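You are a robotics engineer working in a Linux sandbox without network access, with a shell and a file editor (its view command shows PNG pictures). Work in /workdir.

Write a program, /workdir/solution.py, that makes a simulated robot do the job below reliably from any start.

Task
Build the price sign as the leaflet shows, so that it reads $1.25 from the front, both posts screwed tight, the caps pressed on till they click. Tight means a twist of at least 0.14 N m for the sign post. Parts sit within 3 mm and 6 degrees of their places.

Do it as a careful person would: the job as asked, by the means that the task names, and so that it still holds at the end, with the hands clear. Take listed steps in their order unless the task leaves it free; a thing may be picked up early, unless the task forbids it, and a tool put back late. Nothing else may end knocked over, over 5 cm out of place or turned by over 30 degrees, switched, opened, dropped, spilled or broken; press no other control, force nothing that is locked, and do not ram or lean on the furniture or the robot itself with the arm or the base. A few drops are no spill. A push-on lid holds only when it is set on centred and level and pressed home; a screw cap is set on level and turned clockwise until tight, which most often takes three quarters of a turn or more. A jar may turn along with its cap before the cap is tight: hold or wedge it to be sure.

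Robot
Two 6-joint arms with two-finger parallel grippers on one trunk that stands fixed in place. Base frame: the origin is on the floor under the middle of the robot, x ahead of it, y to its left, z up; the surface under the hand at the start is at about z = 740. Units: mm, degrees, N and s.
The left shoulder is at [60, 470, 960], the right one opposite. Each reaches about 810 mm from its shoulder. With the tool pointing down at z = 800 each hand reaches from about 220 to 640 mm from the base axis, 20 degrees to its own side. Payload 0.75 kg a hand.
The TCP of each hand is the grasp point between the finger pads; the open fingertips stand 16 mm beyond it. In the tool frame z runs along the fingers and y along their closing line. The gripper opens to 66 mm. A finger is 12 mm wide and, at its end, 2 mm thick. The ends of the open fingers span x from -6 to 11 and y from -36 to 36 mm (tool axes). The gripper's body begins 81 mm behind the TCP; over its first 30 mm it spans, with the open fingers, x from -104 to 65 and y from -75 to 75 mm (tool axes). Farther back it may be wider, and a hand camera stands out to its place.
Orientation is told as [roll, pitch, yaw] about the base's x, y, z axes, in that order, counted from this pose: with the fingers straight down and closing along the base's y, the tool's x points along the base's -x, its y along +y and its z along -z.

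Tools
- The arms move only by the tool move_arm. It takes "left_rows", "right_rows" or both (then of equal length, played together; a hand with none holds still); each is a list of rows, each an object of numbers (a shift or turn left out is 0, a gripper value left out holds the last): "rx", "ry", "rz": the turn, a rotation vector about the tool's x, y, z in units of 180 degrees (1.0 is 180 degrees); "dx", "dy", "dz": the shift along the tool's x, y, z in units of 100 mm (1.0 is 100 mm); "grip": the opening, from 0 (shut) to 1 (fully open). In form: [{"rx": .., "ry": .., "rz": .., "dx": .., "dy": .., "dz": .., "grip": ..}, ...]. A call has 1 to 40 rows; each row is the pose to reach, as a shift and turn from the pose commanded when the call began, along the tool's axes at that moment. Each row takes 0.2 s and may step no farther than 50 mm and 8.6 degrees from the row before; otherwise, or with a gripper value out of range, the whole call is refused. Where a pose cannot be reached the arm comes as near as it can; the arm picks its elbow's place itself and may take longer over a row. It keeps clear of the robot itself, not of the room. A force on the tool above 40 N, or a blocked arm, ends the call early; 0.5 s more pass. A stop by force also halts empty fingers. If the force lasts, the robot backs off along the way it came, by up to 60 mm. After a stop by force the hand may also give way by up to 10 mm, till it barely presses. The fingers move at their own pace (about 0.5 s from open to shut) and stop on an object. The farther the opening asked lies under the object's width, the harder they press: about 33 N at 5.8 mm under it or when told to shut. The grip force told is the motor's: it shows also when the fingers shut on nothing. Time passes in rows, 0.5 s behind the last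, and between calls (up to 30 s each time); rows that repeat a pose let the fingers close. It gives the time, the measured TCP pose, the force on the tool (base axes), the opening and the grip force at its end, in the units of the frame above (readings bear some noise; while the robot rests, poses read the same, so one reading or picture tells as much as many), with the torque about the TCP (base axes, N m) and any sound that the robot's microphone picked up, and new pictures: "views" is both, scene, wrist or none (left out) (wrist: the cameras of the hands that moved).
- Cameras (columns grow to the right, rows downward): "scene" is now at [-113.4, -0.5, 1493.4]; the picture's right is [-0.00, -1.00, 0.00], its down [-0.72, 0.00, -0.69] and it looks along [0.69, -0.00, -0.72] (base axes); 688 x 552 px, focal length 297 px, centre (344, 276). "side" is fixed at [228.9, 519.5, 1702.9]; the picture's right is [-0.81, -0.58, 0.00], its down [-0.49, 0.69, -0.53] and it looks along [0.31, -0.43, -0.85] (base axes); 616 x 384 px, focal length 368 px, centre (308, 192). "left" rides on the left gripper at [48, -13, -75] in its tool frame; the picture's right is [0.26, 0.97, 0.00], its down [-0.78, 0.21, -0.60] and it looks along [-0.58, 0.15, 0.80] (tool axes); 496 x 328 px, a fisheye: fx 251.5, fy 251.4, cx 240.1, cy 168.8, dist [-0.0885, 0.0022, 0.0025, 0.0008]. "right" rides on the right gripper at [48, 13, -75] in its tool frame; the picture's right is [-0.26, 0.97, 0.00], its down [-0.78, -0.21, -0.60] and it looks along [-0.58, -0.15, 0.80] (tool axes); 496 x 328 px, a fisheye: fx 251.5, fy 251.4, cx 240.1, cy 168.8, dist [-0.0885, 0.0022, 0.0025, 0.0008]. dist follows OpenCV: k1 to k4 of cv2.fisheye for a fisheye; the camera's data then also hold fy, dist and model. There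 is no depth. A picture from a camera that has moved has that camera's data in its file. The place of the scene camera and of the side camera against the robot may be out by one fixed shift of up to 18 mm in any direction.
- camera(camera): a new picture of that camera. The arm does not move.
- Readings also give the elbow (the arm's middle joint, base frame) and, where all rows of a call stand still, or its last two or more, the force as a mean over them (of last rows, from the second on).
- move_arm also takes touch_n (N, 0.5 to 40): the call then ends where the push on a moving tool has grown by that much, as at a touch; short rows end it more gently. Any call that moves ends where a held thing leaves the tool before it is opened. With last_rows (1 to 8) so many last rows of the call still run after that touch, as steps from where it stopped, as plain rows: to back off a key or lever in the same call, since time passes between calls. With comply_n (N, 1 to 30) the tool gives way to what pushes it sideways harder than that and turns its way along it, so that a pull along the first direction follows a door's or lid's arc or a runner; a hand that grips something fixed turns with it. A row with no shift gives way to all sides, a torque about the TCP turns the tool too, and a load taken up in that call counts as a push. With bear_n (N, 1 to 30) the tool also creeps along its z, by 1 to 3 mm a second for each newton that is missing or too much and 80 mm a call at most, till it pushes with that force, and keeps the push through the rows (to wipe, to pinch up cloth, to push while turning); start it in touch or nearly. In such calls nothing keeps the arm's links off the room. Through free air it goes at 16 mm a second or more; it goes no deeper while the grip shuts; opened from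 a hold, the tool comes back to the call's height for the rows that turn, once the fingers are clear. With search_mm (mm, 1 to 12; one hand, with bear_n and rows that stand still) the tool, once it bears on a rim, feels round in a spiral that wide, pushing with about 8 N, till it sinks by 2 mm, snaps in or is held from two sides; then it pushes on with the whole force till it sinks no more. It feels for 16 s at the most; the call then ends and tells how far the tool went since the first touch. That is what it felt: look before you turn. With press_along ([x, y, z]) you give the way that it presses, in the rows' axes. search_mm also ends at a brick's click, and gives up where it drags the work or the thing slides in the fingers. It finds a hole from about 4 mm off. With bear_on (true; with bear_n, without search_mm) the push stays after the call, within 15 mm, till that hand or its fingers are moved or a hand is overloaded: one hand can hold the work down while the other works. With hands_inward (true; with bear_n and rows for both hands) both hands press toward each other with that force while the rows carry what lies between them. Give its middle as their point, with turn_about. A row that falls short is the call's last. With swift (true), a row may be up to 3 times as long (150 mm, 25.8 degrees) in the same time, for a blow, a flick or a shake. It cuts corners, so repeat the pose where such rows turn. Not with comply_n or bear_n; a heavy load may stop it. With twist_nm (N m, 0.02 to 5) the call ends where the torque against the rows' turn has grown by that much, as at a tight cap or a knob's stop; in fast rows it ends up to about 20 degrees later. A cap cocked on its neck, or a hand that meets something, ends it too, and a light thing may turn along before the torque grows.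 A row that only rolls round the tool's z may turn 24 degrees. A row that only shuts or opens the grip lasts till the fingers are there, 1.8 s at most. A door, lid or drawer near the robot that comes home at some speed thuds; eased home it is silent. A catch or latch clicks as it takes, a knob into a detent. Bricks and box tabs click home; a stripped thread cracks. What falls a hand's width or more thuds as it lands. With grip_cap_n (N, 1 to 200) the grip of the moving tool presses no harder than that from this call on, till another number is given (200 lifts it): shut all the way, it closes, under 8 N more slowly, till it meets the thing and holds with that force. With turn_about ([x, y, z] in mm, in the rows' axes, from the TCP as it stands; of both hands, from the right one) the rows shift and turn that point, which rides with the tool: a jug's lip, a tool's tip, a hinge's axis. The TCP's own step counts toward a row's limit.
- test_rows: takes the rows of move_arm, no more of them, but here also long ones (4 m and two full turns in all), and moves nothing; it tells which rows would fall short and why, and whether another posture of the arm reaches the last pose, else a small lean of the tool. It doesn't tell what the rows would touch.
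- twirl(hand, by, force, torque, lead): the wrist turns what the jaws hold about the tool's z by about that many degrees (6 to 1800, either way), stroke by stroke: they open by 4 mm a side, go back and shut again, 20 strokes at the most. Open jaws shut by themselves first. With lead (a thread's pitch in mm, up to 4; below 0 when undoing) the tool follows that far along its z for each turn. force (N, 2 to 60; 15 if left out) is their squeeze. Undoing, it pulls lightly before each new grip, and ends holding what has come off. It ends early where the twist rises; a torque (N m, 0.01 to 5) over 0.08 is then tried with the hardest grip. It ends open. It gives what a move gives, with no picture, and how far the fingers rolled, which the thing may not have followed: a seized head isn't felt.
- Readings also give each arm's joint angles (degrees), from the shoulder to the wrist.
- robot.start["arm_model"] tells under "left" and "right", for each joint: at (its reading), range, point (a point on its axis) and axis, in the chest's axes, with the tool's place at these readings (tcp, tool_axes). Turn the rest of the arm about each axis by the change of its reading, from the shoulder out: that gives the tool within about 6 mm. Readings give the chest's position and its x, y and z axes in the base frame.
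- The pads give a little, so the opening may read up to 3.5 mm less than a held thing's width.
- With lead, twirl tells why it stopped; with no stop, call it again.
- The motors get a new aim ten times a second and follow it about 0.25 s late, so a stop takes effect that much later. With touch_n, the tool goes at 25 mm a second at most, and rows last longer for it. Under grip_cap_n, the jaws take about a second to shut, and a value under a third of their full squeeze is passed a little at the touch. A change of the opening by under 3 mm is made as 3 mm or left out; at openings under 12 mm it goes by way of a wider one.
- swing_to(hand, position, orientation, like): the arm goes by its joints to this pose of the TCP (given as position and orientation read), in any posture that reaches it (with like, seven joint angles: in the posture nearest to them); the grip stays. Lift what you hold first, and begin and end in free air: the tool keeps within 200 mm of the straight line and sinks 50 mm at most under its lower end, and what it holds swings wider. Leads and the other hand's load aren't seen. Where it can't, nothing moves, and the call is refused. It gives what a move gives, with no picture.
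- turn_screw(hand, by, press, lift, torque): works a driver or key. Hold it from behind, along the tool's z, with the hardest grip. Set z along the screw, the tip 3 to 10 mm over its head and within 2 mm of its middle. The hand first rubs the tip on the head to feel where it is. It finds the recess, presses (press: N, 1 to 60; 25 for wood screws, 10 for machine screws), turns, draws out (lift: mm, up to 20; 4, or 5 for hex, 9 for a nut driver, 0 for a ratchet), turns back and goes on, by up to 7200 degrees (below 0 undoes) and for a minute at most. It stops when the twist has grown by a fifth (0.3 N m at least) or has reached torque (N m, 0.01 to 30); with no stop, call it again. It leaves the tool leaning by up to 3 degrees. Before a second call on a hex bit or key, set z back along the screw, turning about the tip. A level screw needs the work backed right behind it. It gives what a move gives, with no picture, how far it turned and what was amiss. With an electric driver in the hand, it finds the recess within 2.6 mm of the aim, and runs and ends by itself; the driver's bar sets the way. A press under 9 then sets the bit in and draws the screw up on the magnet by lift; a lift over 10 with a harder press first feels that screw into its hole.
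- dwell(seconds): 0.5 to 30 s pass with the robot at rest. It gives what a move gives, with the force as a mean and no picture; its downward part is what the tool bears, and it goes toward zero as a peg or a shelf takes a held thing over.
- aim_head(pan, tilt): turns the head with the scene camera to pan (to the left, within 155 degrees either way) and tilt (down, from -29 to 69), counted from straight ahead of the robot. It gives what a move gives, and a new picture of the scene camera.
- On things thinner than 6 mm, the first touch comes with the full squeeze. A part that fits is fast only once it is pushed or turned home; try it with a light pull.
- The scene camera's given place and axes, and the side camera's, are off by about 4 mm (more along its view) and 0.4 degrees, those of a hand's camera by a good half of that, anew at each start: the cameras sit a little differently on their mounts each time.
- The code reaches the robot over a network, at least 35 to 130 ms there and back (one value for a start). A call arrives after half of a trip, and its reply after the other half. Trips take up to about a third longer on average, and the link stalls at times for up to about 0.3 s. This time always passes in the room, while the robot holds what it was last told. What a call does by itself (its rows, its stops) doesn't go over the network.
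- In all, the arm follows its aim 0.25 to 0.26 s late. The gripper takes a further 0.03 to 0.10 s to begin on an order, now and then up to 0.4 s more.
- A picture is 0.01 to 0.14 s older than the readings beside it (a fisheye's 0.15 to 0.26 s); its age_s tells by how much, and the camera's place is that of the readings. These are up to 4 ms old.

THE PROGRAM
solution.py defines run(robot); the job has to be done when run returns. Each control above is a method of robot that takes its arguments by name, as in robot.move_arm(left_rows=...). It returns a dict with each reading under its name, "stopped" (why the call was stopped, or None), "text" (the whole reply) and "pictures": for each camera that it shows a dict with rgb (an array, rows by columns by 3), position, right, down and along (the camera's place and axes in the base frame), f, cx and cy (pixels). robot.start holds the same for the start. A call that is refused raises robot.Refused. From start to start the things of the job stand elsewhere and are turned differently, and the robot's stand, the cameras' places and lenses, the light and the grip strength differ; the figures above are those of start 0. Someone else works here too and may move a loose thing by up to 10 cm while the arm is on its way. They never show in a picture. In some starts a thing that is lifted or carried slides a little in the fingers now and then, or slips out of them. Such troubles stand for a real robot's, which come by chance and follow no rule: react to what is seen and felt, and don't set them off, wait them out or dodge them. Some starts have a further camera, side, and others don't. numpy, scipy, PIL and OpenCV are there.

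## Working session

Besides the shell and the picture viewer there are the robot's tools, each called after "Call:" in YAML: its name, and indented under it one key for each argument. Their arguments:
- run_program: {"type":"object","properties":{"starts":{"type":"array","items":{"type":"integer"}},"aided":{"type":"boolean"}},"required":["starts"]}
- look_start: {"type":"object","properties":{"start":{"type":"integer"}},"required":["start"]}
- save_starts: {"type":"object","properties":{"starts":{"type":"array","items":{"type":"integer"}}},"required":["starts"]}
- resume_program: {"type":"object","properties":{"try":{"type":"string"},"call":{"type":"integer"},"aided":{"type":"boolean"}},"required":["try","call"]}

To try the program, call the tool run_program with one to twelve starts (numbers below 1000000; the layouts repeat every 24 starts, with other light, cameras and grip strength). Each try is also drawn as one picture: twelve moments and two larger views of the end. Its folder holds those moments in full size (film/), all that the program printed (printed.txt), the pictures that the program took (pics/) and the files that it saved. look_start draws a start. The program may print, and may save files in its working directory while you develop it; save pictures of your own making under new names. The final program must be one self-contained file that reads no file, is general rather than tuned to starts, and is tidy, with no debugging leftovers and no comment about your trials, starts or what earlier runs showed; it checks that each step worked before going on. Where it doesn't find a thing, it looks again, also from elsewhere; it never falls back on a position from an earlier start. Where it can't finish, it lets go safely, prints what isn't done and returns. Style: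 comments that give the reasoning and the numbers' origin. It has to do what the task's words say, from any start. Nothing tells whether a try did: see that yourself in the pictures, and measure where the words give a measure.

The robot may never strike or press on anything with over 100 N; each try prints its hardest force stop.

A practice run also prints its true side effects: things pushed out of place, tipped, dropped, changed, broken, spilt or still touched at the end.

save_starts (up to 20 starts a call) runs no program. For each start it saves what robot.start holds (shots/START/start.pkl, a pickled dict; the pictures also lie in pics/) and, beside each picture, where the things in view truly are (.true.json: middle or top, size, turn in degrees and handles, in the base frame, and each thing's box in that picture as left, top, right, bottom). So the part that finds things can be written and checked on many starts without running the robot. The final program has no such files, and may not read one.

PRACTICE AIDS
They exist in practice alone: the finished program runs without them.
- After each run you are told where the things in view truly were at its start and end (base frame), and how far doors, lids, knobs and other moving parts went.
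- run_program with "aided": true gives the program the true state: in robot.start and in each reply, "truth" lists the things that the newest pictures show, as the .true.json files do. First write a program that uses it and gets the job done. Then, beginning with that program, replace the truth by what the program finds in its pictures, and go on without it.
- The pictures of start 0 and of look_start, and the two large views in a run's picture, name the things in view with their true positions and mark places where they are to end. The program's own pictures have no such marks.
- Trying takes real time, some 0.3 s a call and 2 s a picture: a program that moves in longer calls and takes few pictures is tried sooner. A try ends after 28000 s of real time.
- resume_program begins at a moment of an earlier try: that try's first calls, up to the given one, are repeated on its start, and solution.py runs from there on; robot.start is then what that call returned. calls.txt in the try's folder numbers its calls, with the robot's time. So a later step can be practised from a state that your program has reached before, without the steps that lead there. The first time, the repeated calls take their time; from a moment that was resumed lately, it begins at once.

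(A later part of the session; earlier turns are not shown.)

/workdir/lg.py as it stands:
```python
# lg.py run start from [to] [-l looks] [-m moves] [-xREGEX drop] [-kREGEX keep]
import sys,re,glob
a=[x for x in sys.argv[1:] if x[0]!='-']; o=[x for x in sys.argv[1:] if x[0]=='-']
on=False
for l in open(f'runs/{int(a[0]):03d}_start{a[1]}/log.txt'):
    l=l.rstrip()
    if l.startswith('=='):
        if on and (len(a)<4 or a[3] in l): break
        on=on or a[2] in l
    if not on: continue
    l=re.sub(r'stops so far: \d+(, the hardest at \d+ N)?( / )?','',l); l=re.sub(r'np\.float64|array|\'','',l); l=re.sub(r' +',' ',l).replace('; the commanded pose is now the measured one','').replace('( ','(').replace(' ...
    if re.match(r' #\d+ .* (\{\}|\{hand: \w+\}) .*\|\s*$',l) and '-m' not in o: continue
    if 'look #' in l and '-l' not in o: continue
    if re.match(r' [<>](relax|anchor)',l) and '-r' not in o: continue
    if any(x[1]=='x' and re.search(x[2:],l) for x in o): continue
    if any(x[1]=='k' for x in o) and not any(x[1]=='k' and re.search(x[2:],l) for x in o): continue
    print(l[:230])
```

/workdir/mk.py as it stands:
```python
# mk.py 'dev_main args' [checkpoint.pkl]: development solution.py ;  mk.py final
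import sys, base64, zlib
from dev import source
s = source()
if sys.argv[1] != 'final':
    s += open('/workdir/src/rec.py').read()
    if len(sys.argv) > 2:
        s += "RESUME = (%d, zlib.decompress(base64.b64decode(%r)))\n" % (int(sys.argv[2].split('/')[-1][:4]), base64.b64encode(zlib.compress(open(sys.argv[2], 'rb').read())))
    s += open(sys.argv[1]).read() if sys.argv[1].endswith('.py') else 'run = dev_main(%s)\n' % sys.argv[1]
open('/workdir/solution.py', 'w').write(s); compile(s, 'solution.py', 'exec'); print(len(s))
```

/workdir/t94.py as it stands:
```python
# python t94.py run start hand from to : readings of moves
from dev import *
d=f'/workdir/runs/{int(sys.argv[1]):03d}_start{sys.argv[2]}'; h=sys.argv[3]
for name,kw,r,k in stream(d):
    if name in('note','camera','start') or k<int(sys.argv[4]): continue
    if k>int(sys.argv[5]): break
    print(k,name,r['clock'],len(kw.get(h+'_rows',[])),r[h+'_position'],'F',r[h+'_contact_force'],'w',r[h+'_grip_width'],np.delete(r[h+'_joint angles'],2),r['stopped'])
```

```bash
cd /workdir && export OMP_NUM_THREADS=1; python lg.py 23 109 "bringing the base" -r | cut -c1-200; python t94.py 23 109 left 24 36; echo; python t94.py 23 109 left 46 54; echo;  python t94.py 23 109 left 64 90
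```

```text
== bringing the base within reach #21 t=33.8 cpu=13
 >pull #21 t=33.8 (1, ([414.19, 64.17, 80. ]), ([350.18, 97.18, -17.12]), 23)
 <clasp #29 t=48.0 (stud, 7.4, 32.9)
 #32 t=52.8 move_arm left {} -> p[477.3, 161.1, 771.7] F[3.7, -5.8, 0.7] T[-0.09, 0.08, -0.03] w7.4 | stopped in row 5 (left hand): the force on the tool passed its limit at 40 N (the readings are fro
 >anchor #32 t=52.8 (left, ([48.64, 46.23, 82.09, -41.81, 54.97, 115.52]))
 <anchor #33 t=53.6 [48.61 46.19 82.08 -41.66 55. 115.47]
 >relax #33 t=53.6 (left, ([48.61, 46.19, 82.08, -41.66, 55., 115.47]), F, [-4.4, 6.8, -1.3], T, [-0.12, -0.2, -0.17], w, 7.4)
 <pull #39 t=60.1 (True, ([449.96, 58.01, 66.18]))
 >pull #39 t=60.1 (0, ([449.96, 58.01, 66.18]), ([355.37, 100.67, -17.36]), 20)
 <clasp #48 t=76.5 (stud, 7.4, 33.3)
 #52 t=84.0 move_arm left {} -> p[302.3, -33.7, 777.2] F[-8.1, 8.8, -0.4] T[-0.33, -0.37, 0.16] w7.4 | stopped in row 6 (left hand): the arm was blocked
 >anchor #52 t=84.0 (left, ([59.53, 44.56, 79.64, 20.81, 40.97, -49.69]))
 <anchor #53 t=84.8 [59.54 44.58 79.57 20.79 41.02 -49.93]
 >relax #53 t=84.8 (left, ([59.54, 44.58, 79.57, 20.79, 41.02, -49.93]), F, [-1.7, 1.8, -0.4], T, [-0.07, -0.49, 0.1], w, 7.4)
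 <pull #59 t=91.3 (True, ([385.57, 49.24, 49.15]))
 >pull #59 t=91.3 (1, ([385.57, 49.24, 49.15]), ([361.65, 99.77, -15.85]), 16)
 <clasp #68 t=105.8 (stud, 7.4, 32.9)
 #70 t=109.0 move_arm left {} -> p[474.1, 113.9, 775.1] F[9.5, -9.3, 0.7] T[0.21, 0.32, 0.09] w7.4 | stopped in row 5 (left hand): the force on the tool passed its limit at 40 N (the readings are from
 >anchor #70 t=109.0 (left, ([46.25, 44.02, 81.01, -22.71, 43.26, 75.42]))
 <anchor #71 t=109.9 [46.22 44. 81.05 -22.68 43.21 75.28]
 >relax #71 t=109.9 (left, ([46.22, 44., 81.05, -22.68, 43.21, 75.28]), F, [5.1, -6.3, 1.2], T, [0.25, 0.37, 0.11], w, 7.4)
 <pull #77 t=116.4 (True, ([400.36, 35.4, 41.47]))
 >pull #77 t=116.4 (1, ([400.36, 35.4, 41.47]), ([356.54, 110.03, -19.1 ]), 14)
 <clasp #87 t=129.8 (stud, 7.4, 33.1)
 #88 t=132.3 move_arm left {} -> p[461.8, 60.9, 785.5] F[-0.9, 2.2, -0.4] T[-0.1, -0.13, -0.03] w0.0 | stopped in row 5 (left hand): the held thing left the tool
 >anchor #88 t=132.3 (left, ([47.49, 42.86, 81.99, -10.7, 32.14, 35.28]))
 <anchor #89 t=133.1 [47.5 42.86 81.97 -10.7 32.17 35.28]
 >relax #89 t=133.1 (left, ([47.5, 42.86, 81.97, -10.7, 32.17, 35.28]), F, [1.0, 0.1, -1.2], T, [0.13, 0.19, 0.04], w, 0.0)
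!! #95 t=139.6 bringing the base within reach: the base is not where it was @ <lambda> place_base pull confirm
 >get_clear #95 t=139.6 []
 <search #98 t=141.7 (base, False, )
 <search #98 t=141.7 (base, False, )
 <search #101 t=155.5 (base, True, est [400.6 28.4 754.5])
 >peer #101 t=155.5 [400.57 28.4 740. ]
 >pull #104 t=161.3 (0, ([400.47, 27.82, 39.2 ]), ([363.76, 110.23, -21.86]), 13)
 <clasp #114 t=176.1 (stud, 7.0, 33.5)
 >relax #124 t=191.8 (left, ([57.69, 22.4, 121.46, 1.01, 34.2, -139.95]), F, [0.3, -9.1, -3.2], T, [-0.39, -0.08, -0.04], w, 7.0)
 <pull #130 t=198.3 (True, ([368.39, 151.43, -6.39]))
 >pull #130 t=198.3 (1, ([368.39, 151.43, -6.39]), ([359.43, 110.92, -21.92]), 4)
 <clasp #139 t=213.3 (stud, 7.4, 33.3)
 >relax #143 t=219.5 (left, ([46.98, 54.86, 56.65, 3.38, 64.44, -3.57]), F, [17.1, -14.9, -9.4], T, [0.21, -0.06, -0.01], w, 7.4)
 <pull #149 t=226.0 (True, ([342.9, 99.91, -30.07]))
25 move_arm 43.4 6 [404.0, 161.8, 794.9] F [-0.1, -1.6, 3.5] w 32.0 [ 55.2  40.3  88.5 -36.2  64.4 129.2] None
26 dwell 44.5 0 [403.9, 161.9, 794.6] F [0.0, -2.0, 3.2] w 32.0 [ 55.2  40.3  88.6 -36.2  64.4 129.2] None
28 move_arm 46.8 6 [413.4, 173.3, 772.4] F [-1.5, 1.7, 3.0] w 32.0 [ 53.3  42.5  89.4 -37.3  61.  129.8] None
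29 move_arm 48.0 2 [413.3, 173.4, 772.2] F [-0.8, 0.1, 6.7] w 7.4 [ 53.3  42.5  89.4 -37.3  61.  129.9] None
30 move_arm 49.6 5 [439.5, 171.0, 771.3] F [-9.9, 7.6, -3.5] w 7.4 [ 51.2  43.6  87.5 -39.9  57.9 124.3] None
31 move_arm 51.2 5 [464.0, 165.4, 771.7] F [-12.1, 9.5, 2.3] w 7.4 [ 49.5  45.2  84.2 -41.3  56.1 118.9] None
32 move_arm 52.8 5 [477.3, 161.1, 771.7] F [3.7, -5.8, 0.7] w 7.4 [ 48.6  46.2  82.1 -41.8  55.  115.4] stopped in row 5 (left hand): the force on the tool passed its limit at 40 N (the readings are from after the stop); the commanded pose is now the measured one
33 swing_to 53.6 0 [477.2, 161.2, 771.9] F [-4.4, 6.8, -1.3] w 7.4 [ 48.6  46.2  82.  -41.6  55.  115.3] None
34 move_arm 54.4 1 [477.2, 161.1, 771.9] F [-1.3, 3.3, -3.9] w 7.4 [ 48.6  46.2  82.  -41.5  55.1 115.3] None
35 move_arm 55.6 2 [477.9, 161.3, 772.4] F [-0.1, 0.3, -0.7] w 31.2 [ 48.6  46.2  82.  -41.7  55.1 115.6] None
36 move_arm 57.8 8 [447.0, 135.6, 829.5] F [1.5, -0.9, -5.9] w 31.2 [ 53.2  39.8  81.5 -38.2  62.8 113.7] None

46 move_arm 73.5 3 [392.5, -35.1, 804.1] F [-8.5, 11.3, 1.7] w 32.0 [ 53.3  48.2  66.8  14.4  45.6 -33.6] None
47 move_arm 75.3 6 [391.8, -43.2, 780.0] F [-7.4, 9.9, 4.1] w 32.0 [ 53.9  52.   64.3  14.1  44.2 -33.2] None
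48 move_arm 76.5 2 [392.2, -43.6, 779.9] F [-9.0, 13.1, 3.4] w 7.4 [ 53.9  52.2  64.   14.1  44.5 -33.2] None
49 move_arm 78.1 5 [376.7, -39.0, 778.6] F [19.5, -10.3, -6.8] w 7.4 [ 54.5  50.4  67.8  15.9  43.7 -37.1] None
50 move_arm 79.9 6 [357.9, -35.8, 777.8] F [17.5, -1.7, -4.4] w 7.4 [ 55.5  48.5  71.7  17.6  42.6 -41.3] None
51 move_arm 81.8 6 [331.5, -34.6, 777.4] F [19.4, -4.0, -4.1] w 7.4 [ 57.4  46.5  75.7  18.9  41.8 -45.1] None
52 move_arm 84.0 6 [302.3, -33.7, 777.2] F [-8.1, 8.8, -0.4] w 7.4 [ 59.5  44.6  79.6  20.7  41.  -49.7] stopped in row 6 (left hand): the arm was blocked; the commanded pose is now the measured one
53 swing_to 84.8 0 [302.3, -33.9, 777.3] F [-1.7, 1.8, -0.4] w 7.4 [ 59.5  44.6  79.6  20.8  41.1 -50. ] None
54 move_arm 85.6 1 [302.3, -33.9, 777.3] F [-2.1, 1.2, -1.2] w 7.4 [ 59.5  44.6  79.6  20.8  41.1 -50.3] None

64 dwell 101.3 0 [437.2, 136.2, 799.6] F [-5.3, 6.8, 2.5] w 32.0 [ 48.3  36.6  89.7 -24.   46.7  87.4] None
66 move_arm 103.6 6 [445.0, 136.8, 775.3] F [-6.8, 6.6, 4.3] w 32.0 [ 47.4  39.9  88.9 -24.8  43.8  87.8] None
67 move_arm 104.6 2 [445.1, 136.3, 777.1] F [7.8, -9.0, -5.3] w 32.0 [ 47.4  39.7  89.1 -25.   43.4  88. ] None
68 move_arm 105.8 2 [444.4, 136.8, 777.3] F [8.0, -8.8, 0.1] w 7.4 [ 47.4  39.4  89.6 -24.9  43.1  88.1] None
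69 move_arm 107.5 5 [464.2, 122.8, 775.2] F [-13.6, 13.3, 1.5] w 7.4 [ 46.5  42.3  84.3 -23.3  42.8  80. ] None
70 move_arm 109.0 5 [474.1, 113.9, 775.1] F [9.5, -9.3, 0.7] w 7.4 [ 46.3  44.   81.  -22.6  43.3  75.3] stopped in row 5 (left hand): the force on the tool passed its limit at 40 N (the readings are from after the stop); the commanded pose is now the measured one
71 swing_to 109.9 0 [474.2, 114.0, 775.2] F [5.1, -6.3, 1.2] w 7.4 [ 46.3  44.   81.1 -22.7  43.2  75.3] None
72 move_arm 110.7 1 [474.1, 114.0, 775.2] F [5.9, -6.7, 0.4] w 7.4 [ 46.3  44.   81.1 -22.7  43.1  75.3] None
73 move_arm 111.9 2 [473.9, 113.9, 775.3] F [-0.5, 0.7, -2.4] w 31.2 [ 46.3  43.9  81.2 -22.7  43.1  75.3] None
74 move_arm 114.1 8 [450.4, 110.1, 841.8] F [7.5, -8.3, -4.9] w 31.2 [ 48.6  34.7  84.1 -21.1  49.5  74.6] None
75 move_arm 115.3 2 [448.5, 110.5, 841.3] F [6.0, -6.6, -5.4] w 65.9 [ 48.6  34.7  84.1 -20.7  49.8  74.4] None
76 dwell 116.4 0 [448.5, 110.5, 841.6] F [5.7, -6.7, -5.1] w 65.9 [ 48.6  34.6  84.1 -20.7  49.8  74.4] None
78 move_arm 119.7 8 [454.5, 121.8, 829.8] F [1.2, -1.6, 4.6] w 65.9 [ 44.3  31.7  92.5 -13.   36.   40. ] None
79 dwell 120.8 0 [454.5, 122.0, 829.5] F [0.9, -0.3, 4.0] w 65.9 [ 44.3  31.7  92.6 -13.   35.9  40. ] None
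81 move_arm 123.1 6 [462.0, 117.4, 802.0] F [-7.1, 5.8, 2.9] w 32.0 [ 44.   36.   90.8 -13.5  33.4  40.4] None
82 dwell 124.2 0 [462.2, 117.2, 801.9] F [-5.5, 5.3, 3.7] w 32.0 [ 44.   36.1  90.8 -13.6  33.3  40.4] None
84 move_arm 126.6 6 [470.4, 113.8, 777.0] F [-7.2, 5.9, 2.7] w 32.0 [ 43.7  40.4  88.2 -14.3  32.   40.8] None
85 move_arm 127.6 2 [472.7, 113.0, 779.5] F [-0.9, -0.4, -6.7] w 32.0 [ 43.6  40.4  87.7 -13.9  32.3  40.2] None
86 move_arm 128.6 2 [473.8, 112.2, 780.1] F [6.7, -7.0, -4.6] w 32.0 [ 43.6  40.4  87.6 -14.   32.   40.3] None
87 move_arm 129.8 2 [474.7, 113.6, 780.5] F [8.9, -8.0, -1.0] w 7.4 [ 43.4  40.2  87.9 -14.1  31.6  40.3] None
88 move_arm 132.3 5 [461.8, 60.9, 785.5] F [-0.9, 2.2, -0.4] w 0.0 [ 47.5  42.9  82.  -10.6  32.2  35.1] stopped in row 5 (left hand): the held thing left the tool; the commanded pose is now the measured one
89 swing_to 133.1 0 [461.8, 60.8, 785.6] F [1.0, 0.1, -1.2] w 0.0 [ 47.5  42.8  82.  -10.6  32.2  35.1] None
90 move_arm 133.9 1 [461.9, 60.8, 785.7] F [1.0, -1.1, -1.8] w 0.0 [ 47.5  42.8  82.  -10.6  32.2  35.1] None
```

```bash
cd /workdir && export OMP_NUM_THREADS=1; (timeout 500 python mock.py -s3 16 8 > /tmp/a.txt 2>&1 & timeout 500 python mock.py -s7 17 1 > /tmp/b.txt 2>&1; wait; cat /tmp/a.txt /tmp/b.txt | cut -c1-260); python mk.py 'limit=2600,tries=6' && cp -r src bak/src024
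```

```text
16 cpu 160 t=1016 til:r15 std:l35 std:l35 std:l20 std:l0 pot:l0 pot:l0 pot:l0 pot:l0 pot:l0 pot:l0 pot:l0 pot:l0 pot:l0 pot:l0 pot:l0 pot:l0 pot:l0 pot:l0 pot:l0 pot:l0 pot:l0 pot:l0 pot:l45 pot:l52 til:r0 til:l0 grl:r0 tie:r32 tie:r32 poe:r26 tie:r38 tie:r44 
8 cpu 135 t=975 cap:l0 std:l0 std:l35 std:l0 std:l0 pot:l0 pot:l0 pot:l0 pot:l0 pot:l0 pot:l0 pot:l0 pot:l0 pot:l0 pot:l0 pot:l0 pot:l0 pot:l0 pot:l0 pot:l0 pot:l0 pot:l0 pot:l0 pot:l45 pot:l45 til:r0 til:l15 grl:r15 tie:r32 tie:r32 poe:r26 tie:r38 tie:r44 grl
17 cpu 156 t=860 std:l0 std:l20 pot:l0 pot:l0 pot:l0 pot:l0 pot:l0 pot:l0 pot:l0 pot:l0 pot:l0 pot:l0 pot:l0 pot:l0 pot:l0 pot:l0 pot:l0 pot:l0 pot:l0 pot:l0 pot:l45 pot:l45 til:r0 til:l15 grl:r0 tie:r38 tie:r32 poe:r32 tie:r38 tie:r44 grl:l15 cap:l0 cap:l0 he
1 cpu 123 t=907 pot:l0 std:l35 std:l20 std:l35 pot:l0 pot:l0 pot:l0 pot:l0 pot:l0 pot:l0 pot:l0 pot:l0 pot:l0 pot:l0 pot:l0 pot:l0 pot:l0 pot:l0 pot:l0 pot:l0 pot:l0 pot:l0 pot:l45 pot:l45 til:r0 til:l15 grl:r0 tie:r38 tie:r38 poe:r32 tie:r38 tie:r44 grl:l15 c
153124
```

```bash
cd /workdir && grep -c STUCK /tmp/a.txt /tmp/b.txt
```

```text
/tmp/a.txt:0
/tmp/b.txt:0
```

Call:
run_program:
  starts: [120,121,122,123,124,125,126,127,128,129,130,131]

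```text
start 120: the program ran to its end; ended at 1275 s after 815 calls; force stops 0; side effects: none; picture: runs/024_start120/film.png
truly, at the start (base frame, mm): sign base middle [586.0, 107.0, 755.0], turned -66.0 degrees; tile rail middle [343.0, 66.0, 750.0], turned 88.0 degrees; five tile middle [588.0, -112.0, 780.0], turned -90.0 degrees; dollar tile middle [588.0, -216.0, 780.0], turned -90.0 degrees; point tile middle [588.0, -268.0, 780.0], turned -90.0 degrees; two tile middle [653.0, -138.0, 812.0], turned -90.0 degrees; one tile middle [653.0, -242.0, 812.0], turned -90.0 degrees; grooved rail middle [499.0, -236.0, 751.0], turned -95.0 degrees; red header card middle [660.0, 370.0, 786.0], turned -90.0 degrees; white foot card middle [616.0, 370.0, 767.0], turned -90.0 degrees; sign post middle [408.0, 303.0, 813.0], turned 87.0 degrees; sign post middle [424.0, 236.0, 813.0], turned 82.0 degrees; post cap middle [432.0, 460.0, 751.0], turned 56.0 degrees; post cap middle [532.0, 443.0, 751.0], turned -45.0 degrees; divider middle [513.0, -585.0, 773.0], turned 0.0 degrees; divider middle [513.0, -545.0, 773.0], turned 0.0 degrees
truly, at the end (base frame, mm): sign base middle [338.0, 117.0, 755.0], turned -36.0 degrees; tile rail middle [341.0, 123.0, 806.0], turned -36.0 degrees; five tile middle [401.0, 80.0, 838.0], turned -36.0 degrees; dollar tile middle [281.0, 166.0, 838.0], turned -36.0 degrees; point tile middle [341.0, 123.0, 838.0], turned -35.0 degrees; two tile middle [368.0, 104.0, 838.0], turned -36.0 degrees; one tile middle [314.0, 142.0, 838.0], turned -35.0 degrees; grooved rail middle [342.0, 123.0, 880.0], turned 144.0 degrees; red header card middle [342.0, 122.0, 921.0], turned -36.0 degrees; white foot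 card middle [318.0, 91.0, 767.0], turned -36.0 degrees; sign post middle [251.0, 189.0, 829.0], turned -176.0 degrees; sign post middle [433.0, 58.0, 829.0], turned 67.0 degrees; post cap middle [433.0, 58.0, 903.0], turned 21.0 degrees; post cap middle [251.0, 189.0, 903.0], turned -111.0 degrees; divider middle [513.0, -465.0, 773.0], turned 0.0 degrees; divider middle [513.0, -505.0, 773.0], turned 0.0 degrees
t=1274.8

start 121: the program ran to its end; ended at 1329 s after 854 calls; force stops 0; side effects: none; picture: runs/024_start121/film.png
truly, at the start (base frame, mm): sign base middle [616.0, 59.0, 755.0], turned -105.0 degrees; tile rail middle [317.0, -144.0, 750.0], turned 94.0 degrees; five tile middle [588.0, -162.0, 780.0], turned -90.0 degrees; dollar tile middle [588.0, -266.0, 780.0], turned -90.0 degrees; point tile middle [588.0, -318.0, 780.0], turned -90.0 degrees; two tile middle [653.0, -188.0, 812.0], turned -90.0 degrees; one tile middle [653.0, -292.0, 812.0], turned -90.0 degrees; grooved rail middle [432.0, -286.0, 751.0], turned -101.0 degrees; red header card middle [660.0, 320.0, 786.0], turned -90.0 degrees; white foot card middle [616.0, 320.0, 767.0], turned -90.0 degrees; sign post middle [493.0, 161.0, 813.0], turned 108.0 degrees; sign post middle [374.0, 307.0, 813.0], turned 69.0 degrees; post cap middle [406.0, 364.0, 751.0], turned 60.0 degrees; post cap middle [468.0, 394.0, 751.0], turned 18.0 degrees; divider middle [513.0, -635.0, 773.0], turned 0.0 degrees; divider middle [513.0, -595.0, 773.0], turned 0.0 degrees
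truly, at the end (base frame, mm): sign base middle [351.0, 137.0, 755.0], turned -30.0 degrees; tile rail middle [354.0, 143.0, 806.0], turned -30.0 degrees; five tile middle [418.0, 107.0, 838.0], turned -30.0 degrees; dollar tile middle [290.0, 179.0, 838.0], turned -30.0 degrees; point tile middle [354.0, 143.0, 838.0], turned -29.0 degrees; two tile middle [383.0, 127.0, 838.0], turned -30.0 degrees; one tile middle [326.0, 159.0, 838.0], turned -29.0 degrees; grooved rail middle [355.0, 144.0, 880.0], turned 150.0 degrees; red header card middle [355.0, 144.0, 921.0], turned -30.0 degrees; white foot card middle [336.0, 109.0, 767.0], turned -30.0 degrees; sign post middle [258.0, 200.0, 829.0], turned -117.0 degrees; sign post middle [452.0, 88.0, 829.0], turned -5.0 degrees; post cap middle [452.0, 88.0, 903.0], turned 61.0 degrees; post cap middle [258.0, 200.0, 903.0], turned -40.0 degrees; divider middle [513.0, -515.0, 773.0], turned 0.0 degrees; divider middle [513.0, -555.0, 773.0], turned 0.0 degrees
t=1328.6

start 122: the program ran to its end; ended at 1312 s after 827 calls; force stops 0; side effects: none; picture: runs/024_start122/film.png
truly, at the start (base frame, mm): sign base middle [494.0, 33.0, 755.0], turned 108.0 degrees; tile rail middle [512.0, -293.0, 750.0], turned 79.0 degrees; five tile middle [588.0, -162.0, 780.0], turned -90.0 degrees; dollar tile middle [588.0, -266.0, 780.0], turned -90.0 degrees; point tile middle [588.0, -318.0, 780.0], turned -90.0 degrees; two tile middle [653.0, -188.0, 812.0], turned -90.0 degrees; one tile middle [653.0, -292.0, 812.0], turned -90.0 degrees; grooved rail middle [321.0, -207.0, 751.0], turned -64.0 degrees; red header card middle [660.0, 320.0, 786.0], turned -90.0 degrees; white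 foot card middle [616.0, 320.0, 767.0], turned -90.0 degrees; sign post middle [379.0, 220.0, 813.0], turned 115.0 degrees; sign post middle [520.0, 215.0, 813.0], turned 78.0 degrees; post cap middle [509.0, 312.0, 751.0], turned -102.0 degrees; post cap middle [499.0, 412.0, 751.0], turned 70.0 degrees; divider middle [513.0, -635.0, 773.0], turned 0.0 degrees; divider middle [513.0, -595.0, 773.0], turned 0.0 degrees
truly, at the end (base frame, mm): sign base middle [345.0, 94.0, 755.0], turned -20.0 degrees; tile rail middle [348.0, 100.0, 806.0], turned 160.0 degrees; five tile middle [417.0, 75.0, 838.0], turned -20.0 degrees; dollar tile middle [278.0, 125.0, 838.0], turned -20.0 degrees; point tile middle [348.0, 100.0, 838.0], turned -20.0 degrees; two tile middle [378.0, 89.0, 838.0], turned -20.0 degrees; one tile middle [317.0, 111.0, 838.0], turned -20.0 degrees; grooved rail middle [348.0, 101.0, 880.0], turned 160.0 degrees; red header card middle [348.0, 100.0, 921.0], turned -20.0 degrees; white foot card middle [334.0, 64.0, 767.0], turned -20.0 degrees; sign post middle [453.0, 63.0, 829.0], turned -92.0 degrees; sign post middle [243.0, 139.0, 829.0], turned -153.0 degrees; post cap middle [453.0, 63.0, 903.0], turned 119.0 degrees; post cap middle [243.0, 139.0, 903.0], turned 20.0 degrees; divider middle [513.0, -515.0, 773.0], turned 0.0 degrees; divider middle [513.0, -555.0, 773.0], turned 0.0 degrees
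t=1311.8

start 123: the program ran to its end; ended at 1285 s after 808 calls; force stops 0; side effects: none; picture: runs/024_start123/film.png
truly, at the start (base frame, mm): sign base middle [571.0, 64.0, 755.0], turned 73.0 degrees; tile rail middle [338.0, -89.0, 750.0], turned 103.0 degrees; five tile middle [588.0, -162.0, 780.0], turned -90.0 degrees; dollar tile middle [588.0, -266.0, 780.0], turned -90.0 degrees; point tile middle [588.0, -318.0, 780.0], turned -90.0 degrees; two tile middle [653.0, -188.0, 812.0], turned -90.0 degrees; one tile middle [653.0, -292.0, 812.0], turned -90.0 degrees; grooved rail middle [435.0, -165.0, 751.0], turned -88.0 degrees; red header card middle [660.0, 320.0, 786.0], turned -90.0 degrees; white foot card middle [616.0, 320.0, 767.0], turned -90.0 degrees; sign post middle [580.0, 288.0, 813.0], turned 58.0 degrees; sign post middle [577.0, 350.0, 813.0], turned 68.0 degrees; post cap middle [466.0, 349.0, 751.0], turned -140.0 degrees; post cap middle [542.0, 495.0, 751.0], turned 93.0 degrees; three tile middle [588.0, -214.0, 780.0], turned -90.0 degrees; seven tile middle [653.0, -240.0, 812.0], turned -90.0 degrees
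truly, at the end (base frame, mm): sign base middle [361.0, 114.0, 755.0], turned -24.0 degrees; tile rail middle [363.0, 121.0, 806.0], turned 156.0 degrees; five tile middle [430.0, 91.0, 838.0], turned -24.0 degrees; dollar tile middle [295.0, 151.0, 838.0], turned -24.0 degrees; point tile middle [363.0, 121.0, 838.0], turned -23.0 degrees; two tile middle [392.0, 108.0, 838.0], turned -24.0 degrees; one tile middle [333.0, 134.0, 838.0], turned -24.0 degrees; grooved rail middle [364.0, 121.0, 880.0], turned 156.0 degrees; red header card middle [364.0, 121.0, 921.0], turned -24.0 degrees; white foot card middle [347.0, 85.0, 767.0], turned -24.0 degrees; sign post middle [466.0, 76.0, 829.0], turned -107.0 degrees; sign post middle [261.0, 167.0, 829.0], turned 169.0 degrees; post cap middle [466.0, 76.0, 903.0], turned 74.0 degrees; post cap middle [261.0, 167.0, 903.0], turned 41.0 degrees; divider middle [513.0, -515.0, 773.0], turned 0.0 degrees; divider middle [513.0, -555.0, 773.0], turned 0.0 degrees
t=1284.5

start 124: the program ran to its end; ended at 1485 s after 942 calls; force stops 0; side effects: none; picture: runs/024_start124/film.png
truly, at the start (base frame, mm): sign base middle [579.0, 113.0, 755.0], turned -13.0 degrees; tile rail middle [381.0, 118.0, 750.0], turned 97.0 degrees; five tile middle [588.0, -162.0, 780.0], turned -90.0 degrees; dollar tile middle [588.0, -266.0, 780.0], turned -90.0 degrees; point tile middle [588.0, -318.0, 780.0], turned -90.0 degrees; two tile middle [653.0, -188.0, 812.0], turned -90.0 degrees; one tile middle [653.0, -292.0, 812.0], turned -90.0 degrees; grooved rail middle [367.0, -316.0, 751.0], turned -122.0 degrees; red header card middle [660.0, 320.0, 786.0], turned -90.0 degrees; white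 foot card middle [616.0, 320.0, 767.0], turned -90.0 degrees; sign post middle [521.0, 245.0, 813.0], turned 110.0 degrees; sign post middle [468.0, 251.0, 813.0], turned 111.0 degrees; post cap middle [526.0, 291.0, 751.0], turned 115.0 degrees; post cap middle [519.0, 351.0, 751.0], turned 98.0 degrees
truly, at the end (base frame, mm): sign base middle [324.0, 114.0, 755.0], turned -32.0 degrees; tile rail middle [327.0, 120.0, 806.0], turned 148.0 degrees; five tile middle [390.0, 81.0, 838.0], turned -32.0 degrees; dollar tile middle [264.0, 158.0, 838.0], turned -31.0 degrees; point tile middle [328.0, 119.0, 838.0], turned -32.0 degrees; two tile middle [355.0, 102.0, 838.0], turned -32.0 degrees; one tile middle [299.0, 137.0, 838.0], turned -31.0 degrees; grooved rail middle [328.0, 120.0, 880.0], turned 148.0 degrees; red header card middle [327.0, 120.0, 921.0], turned -32.0 degrees; white foot card middle [307.0, 87.0, 767.0], turned -32.0 degrees; sign post middle [233.0, 179.0, 829.0], turned -117.0 degrees; sign post middle [423.0, 61.0, 829.0], turned -138.0 degrees; post cap middle [423.0, 61.0, 903.0], turned 113.0 degrees; post cap middle [233.0, 179.0, 903.0], turned 36.0 degrees; divider middle [513.0, -515.0, 773.0], turned 0.0 degrees; divider middle [513.0, -555.0, 773.0], turned 0.0 degrees
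t=1484.8 bringing the base within reach: the base is not where it was

start 125: the program ran to its end; ended at 1401 s after 878 calls; force stops 2, the hardest at 40 N; side effects: none; picture: runs/024_start125/film.png
truly, at the start (base frame, mm): sign base middle [355.0, 120.0, 755.0], turned 75.0 degrees; tile rail middle [473.0, -226.0, 750.0], turned -96.0 degrees; five tile middle [588.0, -162.0, 780.0], turned -90.0 degrees; dollar tile middle [588.0, -266.0, 780.0], turned -90.0 degrees; point tile middle [588.0, -318.0, 780.0], turned -90.0 degrees; two tile middle [653.0, -188.0, 812.0], turned -90.0 degrees; one tile middle [653.0, -292.0, 812.0], turned -90.0 degrees; grooved rail middle [355.0, -161.0, 751.0], turned -58.0 degrees; red header card middle [660.0, 320.0, 786.0], turned -90.0 degrees; white foot card middle [616.0, 320.0, 767.0], turned -90.0 degrees; sign post middle [508.0, 223.0, 813.0], turned 93.0 degrees; sign post middle [382.0, 321.0, 813.0], turned 122.0 degrees; post cap middle [449.0, 378.0, 751.0], turned -173.0 degrees; post cap middle [558.0, 441.0, 751.0], turned 121.0 degrees; three tile middle [588.0, -214.0, 780.0], turned -90.0 degrees; seven tile middle [653.0, -240.0, 812.0], turned -90.0 degrees
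truly, at the end (base frame, mm): sign base middle [328.0, 107.0, 755.0], turned -30.0 degrees; tile rail middle [332.0, 113.0, 806.0], turned -30.0 degrees; five tile middle [395.0, 76.0, 838.0], turned -30.0 degrees; dollar tile middle [267.0, 150.0, 838.0], turned -30.0 degrees; point tile middle [332.0, 113.0, 838.0], turned -30.0 degrees; two tile middle [360.0, 97.0, 838.0], turned -30.0 degrees; one tile middle [303.0, 130.0, 838.0], turned -30.0 degrees; grooved rail middle [332.0, 114.0, 880.0], turned 150.0 degrees; red header card middle [332.0, 113.0, 921.0], turned -30.0 degrees; white foot card middle [312.0, 80.0, 767.0], turned -30.0 degrees; sign post middle [429.0, 58.0, 829.0], turned -125.0 degrees; sign post middle [235.0, 170.0, 829.0], turned -110.0 degrees; post cap middle [429.0, 58.0, 903.0], turned 158.0 degrees; post cap middle [235.0, 170.0, 903.0], turned 57.0 degrees; divider middle [513.0, -515.0, 773.0], turned 0.0 degrees; divider middle [513.0, -555.0, 773.0], turned 0.0 degrees
t=1401.1

start 126: the program ran to its end; ended at 1294 s after 863 calls; force stops 0; side effects: none; picture: runs/024_start126/film.png
truly, at the start (base frame, mm): sign base middle [402.0, 177.0, 755.0], turned -27.0 degrees; tile rail middle [374.0, -11.0, 750.0], turned -9.0 degrees; five tile middle [588.0, -62.0, 780.0], turned -90.0 degrees; dollar tile middle [588.0, -166.0, 780.0], turned -90.0 degrees; point tile middle [588.0, -218.0, 780.0], turned -90.0 degrees; two tile middle [653.0, -88.0, 812.0], turned -90.0 degrees; one tile middle [653.0, -192.0, 812.0], turned -90.0 degrees; grooved rail middle [636.0, 136.0, 751.0], turned -88.0 degrees; red header card middle [660.0, 420.0, 786.0], turned -90.0 degrees; white foot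 card middle [616.0, 420.0, 767.0], turned -90.0 degrees; sign post middle [558.0, 341.0, 813.0], turned 103.0 degrees; sign post middle [460.0, 410.0, 813.0], turned 124.0 degrees; post cap middle [360.0, 371.0, 751.0], turned 77.0 degrees; post cap middle [482.0, 539.0, 751.0], turned 49.0 degrees; divider middle [513.0, -535.0, 773.0], turned 0.0 degrees; divider middle [513.0, -495.0, 773.0], turned 0.0 degrees
truly, at the end (base frame, mm): sign base middle [350.0, 129.0, 755.0], turned -23.0 degrees; tile rail middle [352.0, 136.0, 806.0], turned -23.0 degrees; five tile middle [420.0, 106.0, 838.0], turned -23.0 degrees; dollar tile middle [284.0, 164.0, 838.0], turned -23.0 degrees; point tile middle [352.0, 135.0, 838.0], turned -22.0 degrees; two tile middle [382.0, 122.0, 838.0], turned -23.0 degrees; one tile middle [322.0, 148.0, 838.0], turned -23.0 degrees; grooved rail middle [352.0, 135.0, 880.0], turned -23.0 degrees; red header card middle [352.0, 134.0, 921.0], turned -23.0 degrees; white foot card middle [336.0, 99.0, 767.0], turned -23.0 degrees; sign post middle [455.0, 91.0, 829.0], turned -168.0 degrees; sign post middle [250.0, 180.0, 829.0], turned -130.0 degrees; post cap middle [455.0, 91.0, 903.0], turned 54.0 degrees; post cap middle [250.0, 180.0, 903.0], turned -3.0 degrees; divider middle [513.0, -415.0, 773.0], turned 0.0 degrees; divider middle [513.0, -455.0, 773.0], turned 0.0 degrees
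t=1294.0

start 127: the program ran to its end; ended at 1401 s after 871 calls; force stops 0; side effects: none; picture: runs/024_start127/film.png
truly, at the start (base frame, mm): sign base middle [482.0, 86.0, 755.0], turned 41.0 degrees; tile rail middle [495.0, -221.0, 750.0], turned -73.0 degrees; five tile middle [588.0, -162.0, 780.0], turned -90.0 degrees; dollar tile middle [588.0, -266.0, 780.0], turned -90.0 degrees; point tile middle [588.0, -318.0, 780.0], turned -90.0 degrees; two tile middle [653.0, -188.0, 812.0], turned -90.0 degrees; one tile middle [653.0, -292.0, 812.0], turned -90.0 degrees; grooved rail middle [352.0, -173.0, 751.0], turned 110.0 degrees; red header card middle [660.0, 320.0, 786.0], turned -90.0 degrees; white foot card middle [616.0, 320.0, 767.0], turned -90.0 degrees; sign post middle [555.0, 256.0, 813.0], turned 82.0 degrees; sign post middle [491.0, 286.0, 813.0], turned 61.0 degrees; post cap middle [552.0, 401.0, 751.0], turned -69.0 degrees; post cap middle [530.0, 462.0, 751.0], turned 153.0 degrees; divider middle [513.0, -635.0, 773.0], turned 0.0 degrees; divider middle [513.0, -595.0, 773.0], turned 0.0 degrees
truly, at the end (base frame, mm): sign base middle [331.0, 111.0, 755.0], turned -31.0 degrees; tile rail middle [334.0, 117.0, 806.0], turned -31.0 degrees; five tile middle [397.0, 79.0, 838.0], turned -31.0 degrees; dollar tile middle [270.0, 155.0, 838.0], turned -31.0 degrees; point tile middle [334.0, 118.0, 838.0], turned -31.0 degrees; two tile middle [362.0, 100.0, 838.0], turned -31.0 degrees; one tile middle [305.0, 134.0, 838.0], turned -31.0 degrees; grooved rail middle [335.0, 118.0, 880.0], turned -31.0 degrees; red header card middle [336.0, 118.0, 921.0], turned -31.0 degrees; white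 foot card middle [314.0, 83.0, 767.0], turned -31.0 degrees; sign post middle [239.0, 175.0, 829.0], turned -149.0 degrees; sign post middle [431.0, 60.0, 829.0], turned -154.0 degrees; post cap middle [431.0, 60.0, 903.0], turned -100.0 degrees; post cap middle [239.0, 175.0, 903.0], turned 85.0 degrees; divider middle [513.0, -515.0, 773.0], turned 0.0 degrees; divider middle [513.0, -555.0, 773.0], turned 0.0 degrees
t=1401.2 the left cap: the cap is not where it was

start 128: the program ran to its end; ended at 1403 s after 931 calls; force stops 0; side effects: none; picture: runs/024_start128/film.png
truly, at the start (base frame, mm): sign base middle [476.0, 70.0, 755.0], turned 166.0 degrees; tile rail middle [377.0, -228.0, 750.0], turned -104.0 degrees; five tile middle [588.0, -162.0, 780.0], turned -90.0 degrees; dollar tile middle [588.0, -266.0, 780.0], turned -90.0 degrees; point tile middle [588.0, -318.0, 780.0], turned -90.0 degrees; two tile middle [653.0, -188.0, 812.0], turned -90.0 degrees; one tile middle [653.0, -292.0, 812.0], turned -90.0 degrees; grooved rail middle [456.0, -73.0, 751.0], turned 0.0 degrees; red header card middle [660.0, 320.0, 786.0], turned -90.0 degrees; white foot card middle [616.0, 320.0, 767.0], turned -90.0 degrees; sign post middle [567.0, 294.0, 813.0], turned 112.0 degrees; sign post middle [503.0, 254.0, 813.0], turned 79.0 degrees; post cap middle [374.0, 243.0, 751.0], turned 81.0 degrees; post cap middle [450.0, 463.0, 751.0], turned 124.0 degrees; three tile middle [588.0, -214.0, 780.0], turned -90.0 degrees; seven tile middle [653.0, -240.0, 812.0], turned -90.0 degrees
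truly, at the end (base frame, mm): sign base middle [360.0, 125.0, 755.0], turned -23.0 degrees; tile rail middle [363.0, 132.0, 806.0], turned 157.0 degrees; five tile middle [430.0, 102.0, 838.0], turned -23.0 degrees; dollar tile middle [294.0, 160.0, 838.0], turned -23.0 degrees; point tile middle [363.0, 131.0, 838.0], turned -23.0 degrees; two tile middle [392.0, 118.0, 838.0], turned -23.0 degrees; one tile middle [332.0, 144.0, 838.0], turned -23.0 degrees; grooved rail middle [363.0, 132.0, 880.0], turned -23.0 degrees; red header card middle [364.0, 133.0, 921.0], turned -23.0 degrees; white foot card middle [348.0, 95.0, 767.0], turned -23.0 degrees; sign post middle [260.0, 176.0, 829.0], turned -117.0 degrees; sign post middle [466.0, 88.0, 829.0], turned -52.0 degrees; post cap middle [466.0, 88.0, 903.0], turned 28.0 degrees; post cap middle [260.0, 176.0, 903.0], turned 70.0 degrees; divider middle [513.0, -515.0, 773.0], turned 0.0 degrees; divider middle [513.0, -555.0, 773.0], turned 0.0 degrees
t=1402.6 bringing the base within reach: the base is not where it was

start 129: the program ran to its end; ended at 1472 s after 900 calls; force stops 0; side effects: none; picture: runs/024_start129/film.png
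truly, at the start (base frame, mm): sign base middle [355.0, 28.0, 755.0], turned -82.0 degrees; tile rail middle [507.0, 61.0, 750.0], turned 101.0 degrees; five tile middle [588.0, -162.0, 780.0], turned -90.0 degrees; dollar tile middle [588.0, -266.0, 780.0], turned -90.0 degrees; point tile middle [588.0, -318.0, 780.0], turned -90.0 degrees; two tile middle [653.0, -188.0, 812.0], turned -90.0 degrees; one tile middle [653.0, -292.0, 812.0], turned -90.0 degrees; grooved rail middle [417.0, -326.0, 751.0], turned 7.0 degrees; red header card middle [660.0, 320.0, 786.0], turned -90.0 degrees; white foot card middle [616.0, 320.0, 767.0], turned -90.0 degrees; sign post middle [586.0, 112.0, 813.0], turned 80.0 degrees; sign post middle [487.0, 324.0, 813.0], turned 91.0 degrees; post cap middle [561.0, 298.0, 751.0], turned 54.0 degrees; post cap middle [437.0, 474.0, 751.0], turned -50.0 degrees; divider middle [513.0, -635.0, 773.0], turned 0.0 degrees; divider middle [513.0, -595.0, 773.0], turned 0.0 degrees
truly, at the end (base frame, mm): sign base middle [338.0, 116.0, 755.0], turned -33.0 degrees; tile rail middle [342.0, 123.0, 806.0], turned -33.0 degrees; five tile middle [404.0, 83.0, 838.0], turned -33.0 degrees; dollar tile middle [279.0, 163.0, 838.0], turned -32.0 degrees; point tile middle [341.0, 123.0, 838.0], turned -32.0 degrees; two tile middle [369.0, 105.0, 838.0], turned -33.0 degrees; one tile middle [314.0, 140.0, 838.0], turned -33.0 degrees; grooved rail middle [342.0, 123.0, 880.0], turned -33.0 degrees; red header card middle [343.0, 124.0, 921.0], turned -33.0 degrees; white foot card middle [320.0, 89.0, 767.0], turned -33.0 degrees; sign post middle [436.0, 62.0, 829.0], turned -82.0 degrees; sign post middle [248.0, 183.0, 829.0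], turned -137.0 degrees; post cap middle [436.0, 62.0, 903.0], turned 51.0 degrees; post cap middle [248.0, 183.0, 903.0], turned -113.0 degrees; divider middle [513.0, -515.0, 773.0], turned 0.0 degrees; divider middle [513.0, -555.0, 773.0], turned 0.0 degrees
t=1471.8 bringing the base within reach: the tile rail is not where it was

start 130: the program ran to its end; ended at 1289 s after 808 calls; force stops 0; side effects: none; picture: runs/024_start130/film.png
truly, at the start (base frame, mm): sign base middle [427.0, 148.0, 755.0], turned 3.0 degrees; tile rail middle [381.0, -97.0, 750.0], turned 134.0 degrees; five tile middle [588.0, -112.0, 780.0], turned -90.0 degrees; dollar tile middle [588.0, -216.0, 780.0], turned -90.0 degrees; point tile middle [588.0, -268.0, 780.0], turned -90.0 degrees; two tile middle [653.0, -138.0, 812.0], turned -90.0 degrees; one tile middle [653.0, -242.0, 812.0], turned -90.0 degrees; grooved rail middle [512.0, -204.0, 751.0], turned -92.0 degrees; red header card middle [660.0, 370.0, 786.0], turned -90.0 degrees; white foot card middle [616.0, 370.0, 767.0], turned -90.0 degrees; sign post middle [427.0, 319.0, 813.0], turned 126.0 degrees; sign post middle [350.0, 290.0, 813.0], turned 97.0 degrees; post cap middle [471.0, 385.0, 751.0], turned 94.0 degrees; post cap middle [443.0, 469.0, 751.0], turned 173.0 degrees; three tile middle [588.0, -164.0, 780.0], turned -90.0 degrees; price sign leaflet middle [801.0, 87.0, 873.0], turned -86.0 degrees
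truly, at the end (base frame, mm): sign base middle [347.0, 106.0, 755.0], turned -18.0 degrees; tile rail middle [349.0, 113.0, 806.0], turned -18.0 degrees; five tile middle [419.0, 91.0, 838.0], turned -18.0 degrees; dollar tile middle [278.0, 135.0, 838.0], turned -18.0 degrees; point tile middle [348.0, 113.0, 838.0], turned -18.0 degrees; two tile middle [380.0, 103.0, 838.0], turned -18.0 degrees; one tile middle [317.0, 123.0, 838.0], turned -18.0 degrees; grooved rail middle [349.0, 113.0, 880.0], turned 162.0 degrees; red header card middle [349.0, 112.0, 921.0], turned -18.0 degrees; white foot card middle [337.0, 75.0, 767.0], turned -18.0 degrees; sign post middle [243.0, 147.0, 829.0], turned 93.0 degrees; sign post middle [456.0, 79.0, 829.0], turned 42.0 degrees; post cap middle [456.0, 79.0, 903.0], turned -73.0 degrees; post cap middle [243.0, 147.0, 903.0], turned 125.0 degrees; divider middle [513.0, -465.0, 773.0], turned 0.0 degrees; divider middle [513.0, -505.0, 773.0], turned 0.0 degrees
t=1289.1

start 131: the program ran to its end; ended at 1396 s after 824 calls; force stops 0; side effects: none; picture: runs/024_start131/film.png
truly, at the start (base frame, mm): sign base middle [467.0, 108.0, 755.0], turned 177.0 degrees; tile rail middle [603.0, -18.0, 750.0], turned 11.0 degrees; five tile middle [588.0, -112.0, 780.0], turned -90.0 degrees; dollar tile middle [588.0, -216.0, 780.0], turned -90.0 degrees; point tile middle [588.0, -268.0, 780.0], turned -90.0 degrees; two tile middle [653.0, -138.0, 812.0], turned -90.0 degrees; one tile middle [653.0, -242.0, 812.0], turned -90.0 degrees; grooved rail middle [410.0, -189.0, 751.0], turned 91.0 degrees; red header card middle [660.0, 370.0, 786.0], turned -90.0 degrees; white foot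 card middle [616.0, 370.0, 767.0], turned -90.0 degrees; sign post middle [545.0, 226.0, 813.0], turned 118.0 degrees; sign post middle [413.0, 275.0, 813.0], turned 104.0 degrees; post cap middle [462.0, 454.0, 751.0], turned 118.0 degrees; post cap middle [496.0, 535.0, 751.0], turned -140.0 degrees; divider middle [513.0, -585.0, 773.0], turned 0.0 degrees; divider middle [513.0, -545.0, 773.0], turned 0.0 degrees
truly, at the end (base frame, mm): sign base middle [346.0, 114.0, 755.0], turned -13.0 degrees; tile rail middle [347.0, 121.0, 806.0], turned -13.0 degrees; five tile middle [420.0, 104.0, 838.0], turned -13.0 degrees; dollar tile middle [276.0, 137.0, 838.0], turned -13.0 degrees; point tile middle [347.0, 121.0, 838.0], turned -13.0 degrees; two tile middle [379.0, 113.0, 838.0], turned -13.0 degrees; one tile middle [315.0, 128.0, 838.0], turned -13.0 degrees; grooved rail middle [348.0, 121.0, 880.0], turned 167.0 degrees; red header card middle [348.0, 122.0, 921.0], turned -13.0 degrees; white foot card middle [339.0, 82.0, 767.0], turned -13.0 degrees; sign post middle [239.0, 146.0, 829.0], turned -118.0 degrees; sign post middle [457.0, 96.0, 829.0], turned -110.0 degrees; post cap middle [457.0, 96.0, 903.0], turned 75.0 degrees; post cap middle [239.0, 146.0, 903.0], turned 147.0 degrees; divider middle [513.0, -465.0, 773.0], turned 0.0 degrees; divider middle [513.0, -505.0, 773.0], turned 0.0 degrees
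t=1395.9 the tile rail: the tile rail is not where it was
```

```bash
cd /workdir; grep -H '^!!' runs/024_*/log.txt | cut -c1-230 | head -40
```

```text
runs/024_start124/log.txt:!! #63 t=96.5 bringing the base within reach: the base is not where it was @ <lambda> place_base pull confirm
runs/024_start127/log.txt:!! #698 t=1151.6 the left cap: the cap is not where it was @ press_cap fetch_for fetch take close_in confirm
runs/024_start128/log.txt:!! #154 t=233.3 bringing the base within reach: the base is not where it was @ <lambda> place_base pull confirm
runs/024_start129/log.txt:!! #27 t=53.2 bringing the base within reach: the tile rail is not where it was @ <lambda> place_base clear_away relocate take close_in confirm
runs/024_start131/log.txt:!! #347 t=603.5 the tile rail: the tile rail is not where it was @ hang_rail fetch_for fetch take close_in confirm
```

```bash
cd /workdir && ls runs/024_start120 runs/024_start120/film; cat runs/024_start120/printed.txt | head; for s in 120 121 122 123 124 125 126 127 128 129 130 131; do echo $s $(grep -E "^ <press " runs/024_start$s/log.txt | sed -E 's/.*\((True|False).*/\1/' | tr '\n' ' ') $(grep -c "heard" runs/024_start$s/log.txt); done; grep -h "heard" runs/024_*/log.txt | sed -E 's/.*(heard[^\/]*).*/\1/' | sort | uniq -c
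```

```text
runs/024_start120:
calls.txt
ck
dbg
film
film.png
log.pk
log.txt
pics
printed.txt
solution.py

runs/024_start120/film:
00_0s.png
01_38s.png
02_97s.png
03_136s.png
04_191s.png
05_328s.png
06_453s.png
07_656s.png
08_775s.png
09_907s.png
10_1122s.png
11_1275s.png
t=1274.8 
120 True True 2
121 True True 2
122 True True 2
123 True True 2
124 True True 2
125 True True 2
126 True True 2
127 True True 2
128 True True 2
129 True True 2
130 True True 2
131 True True 2
     24 heard: snap
```

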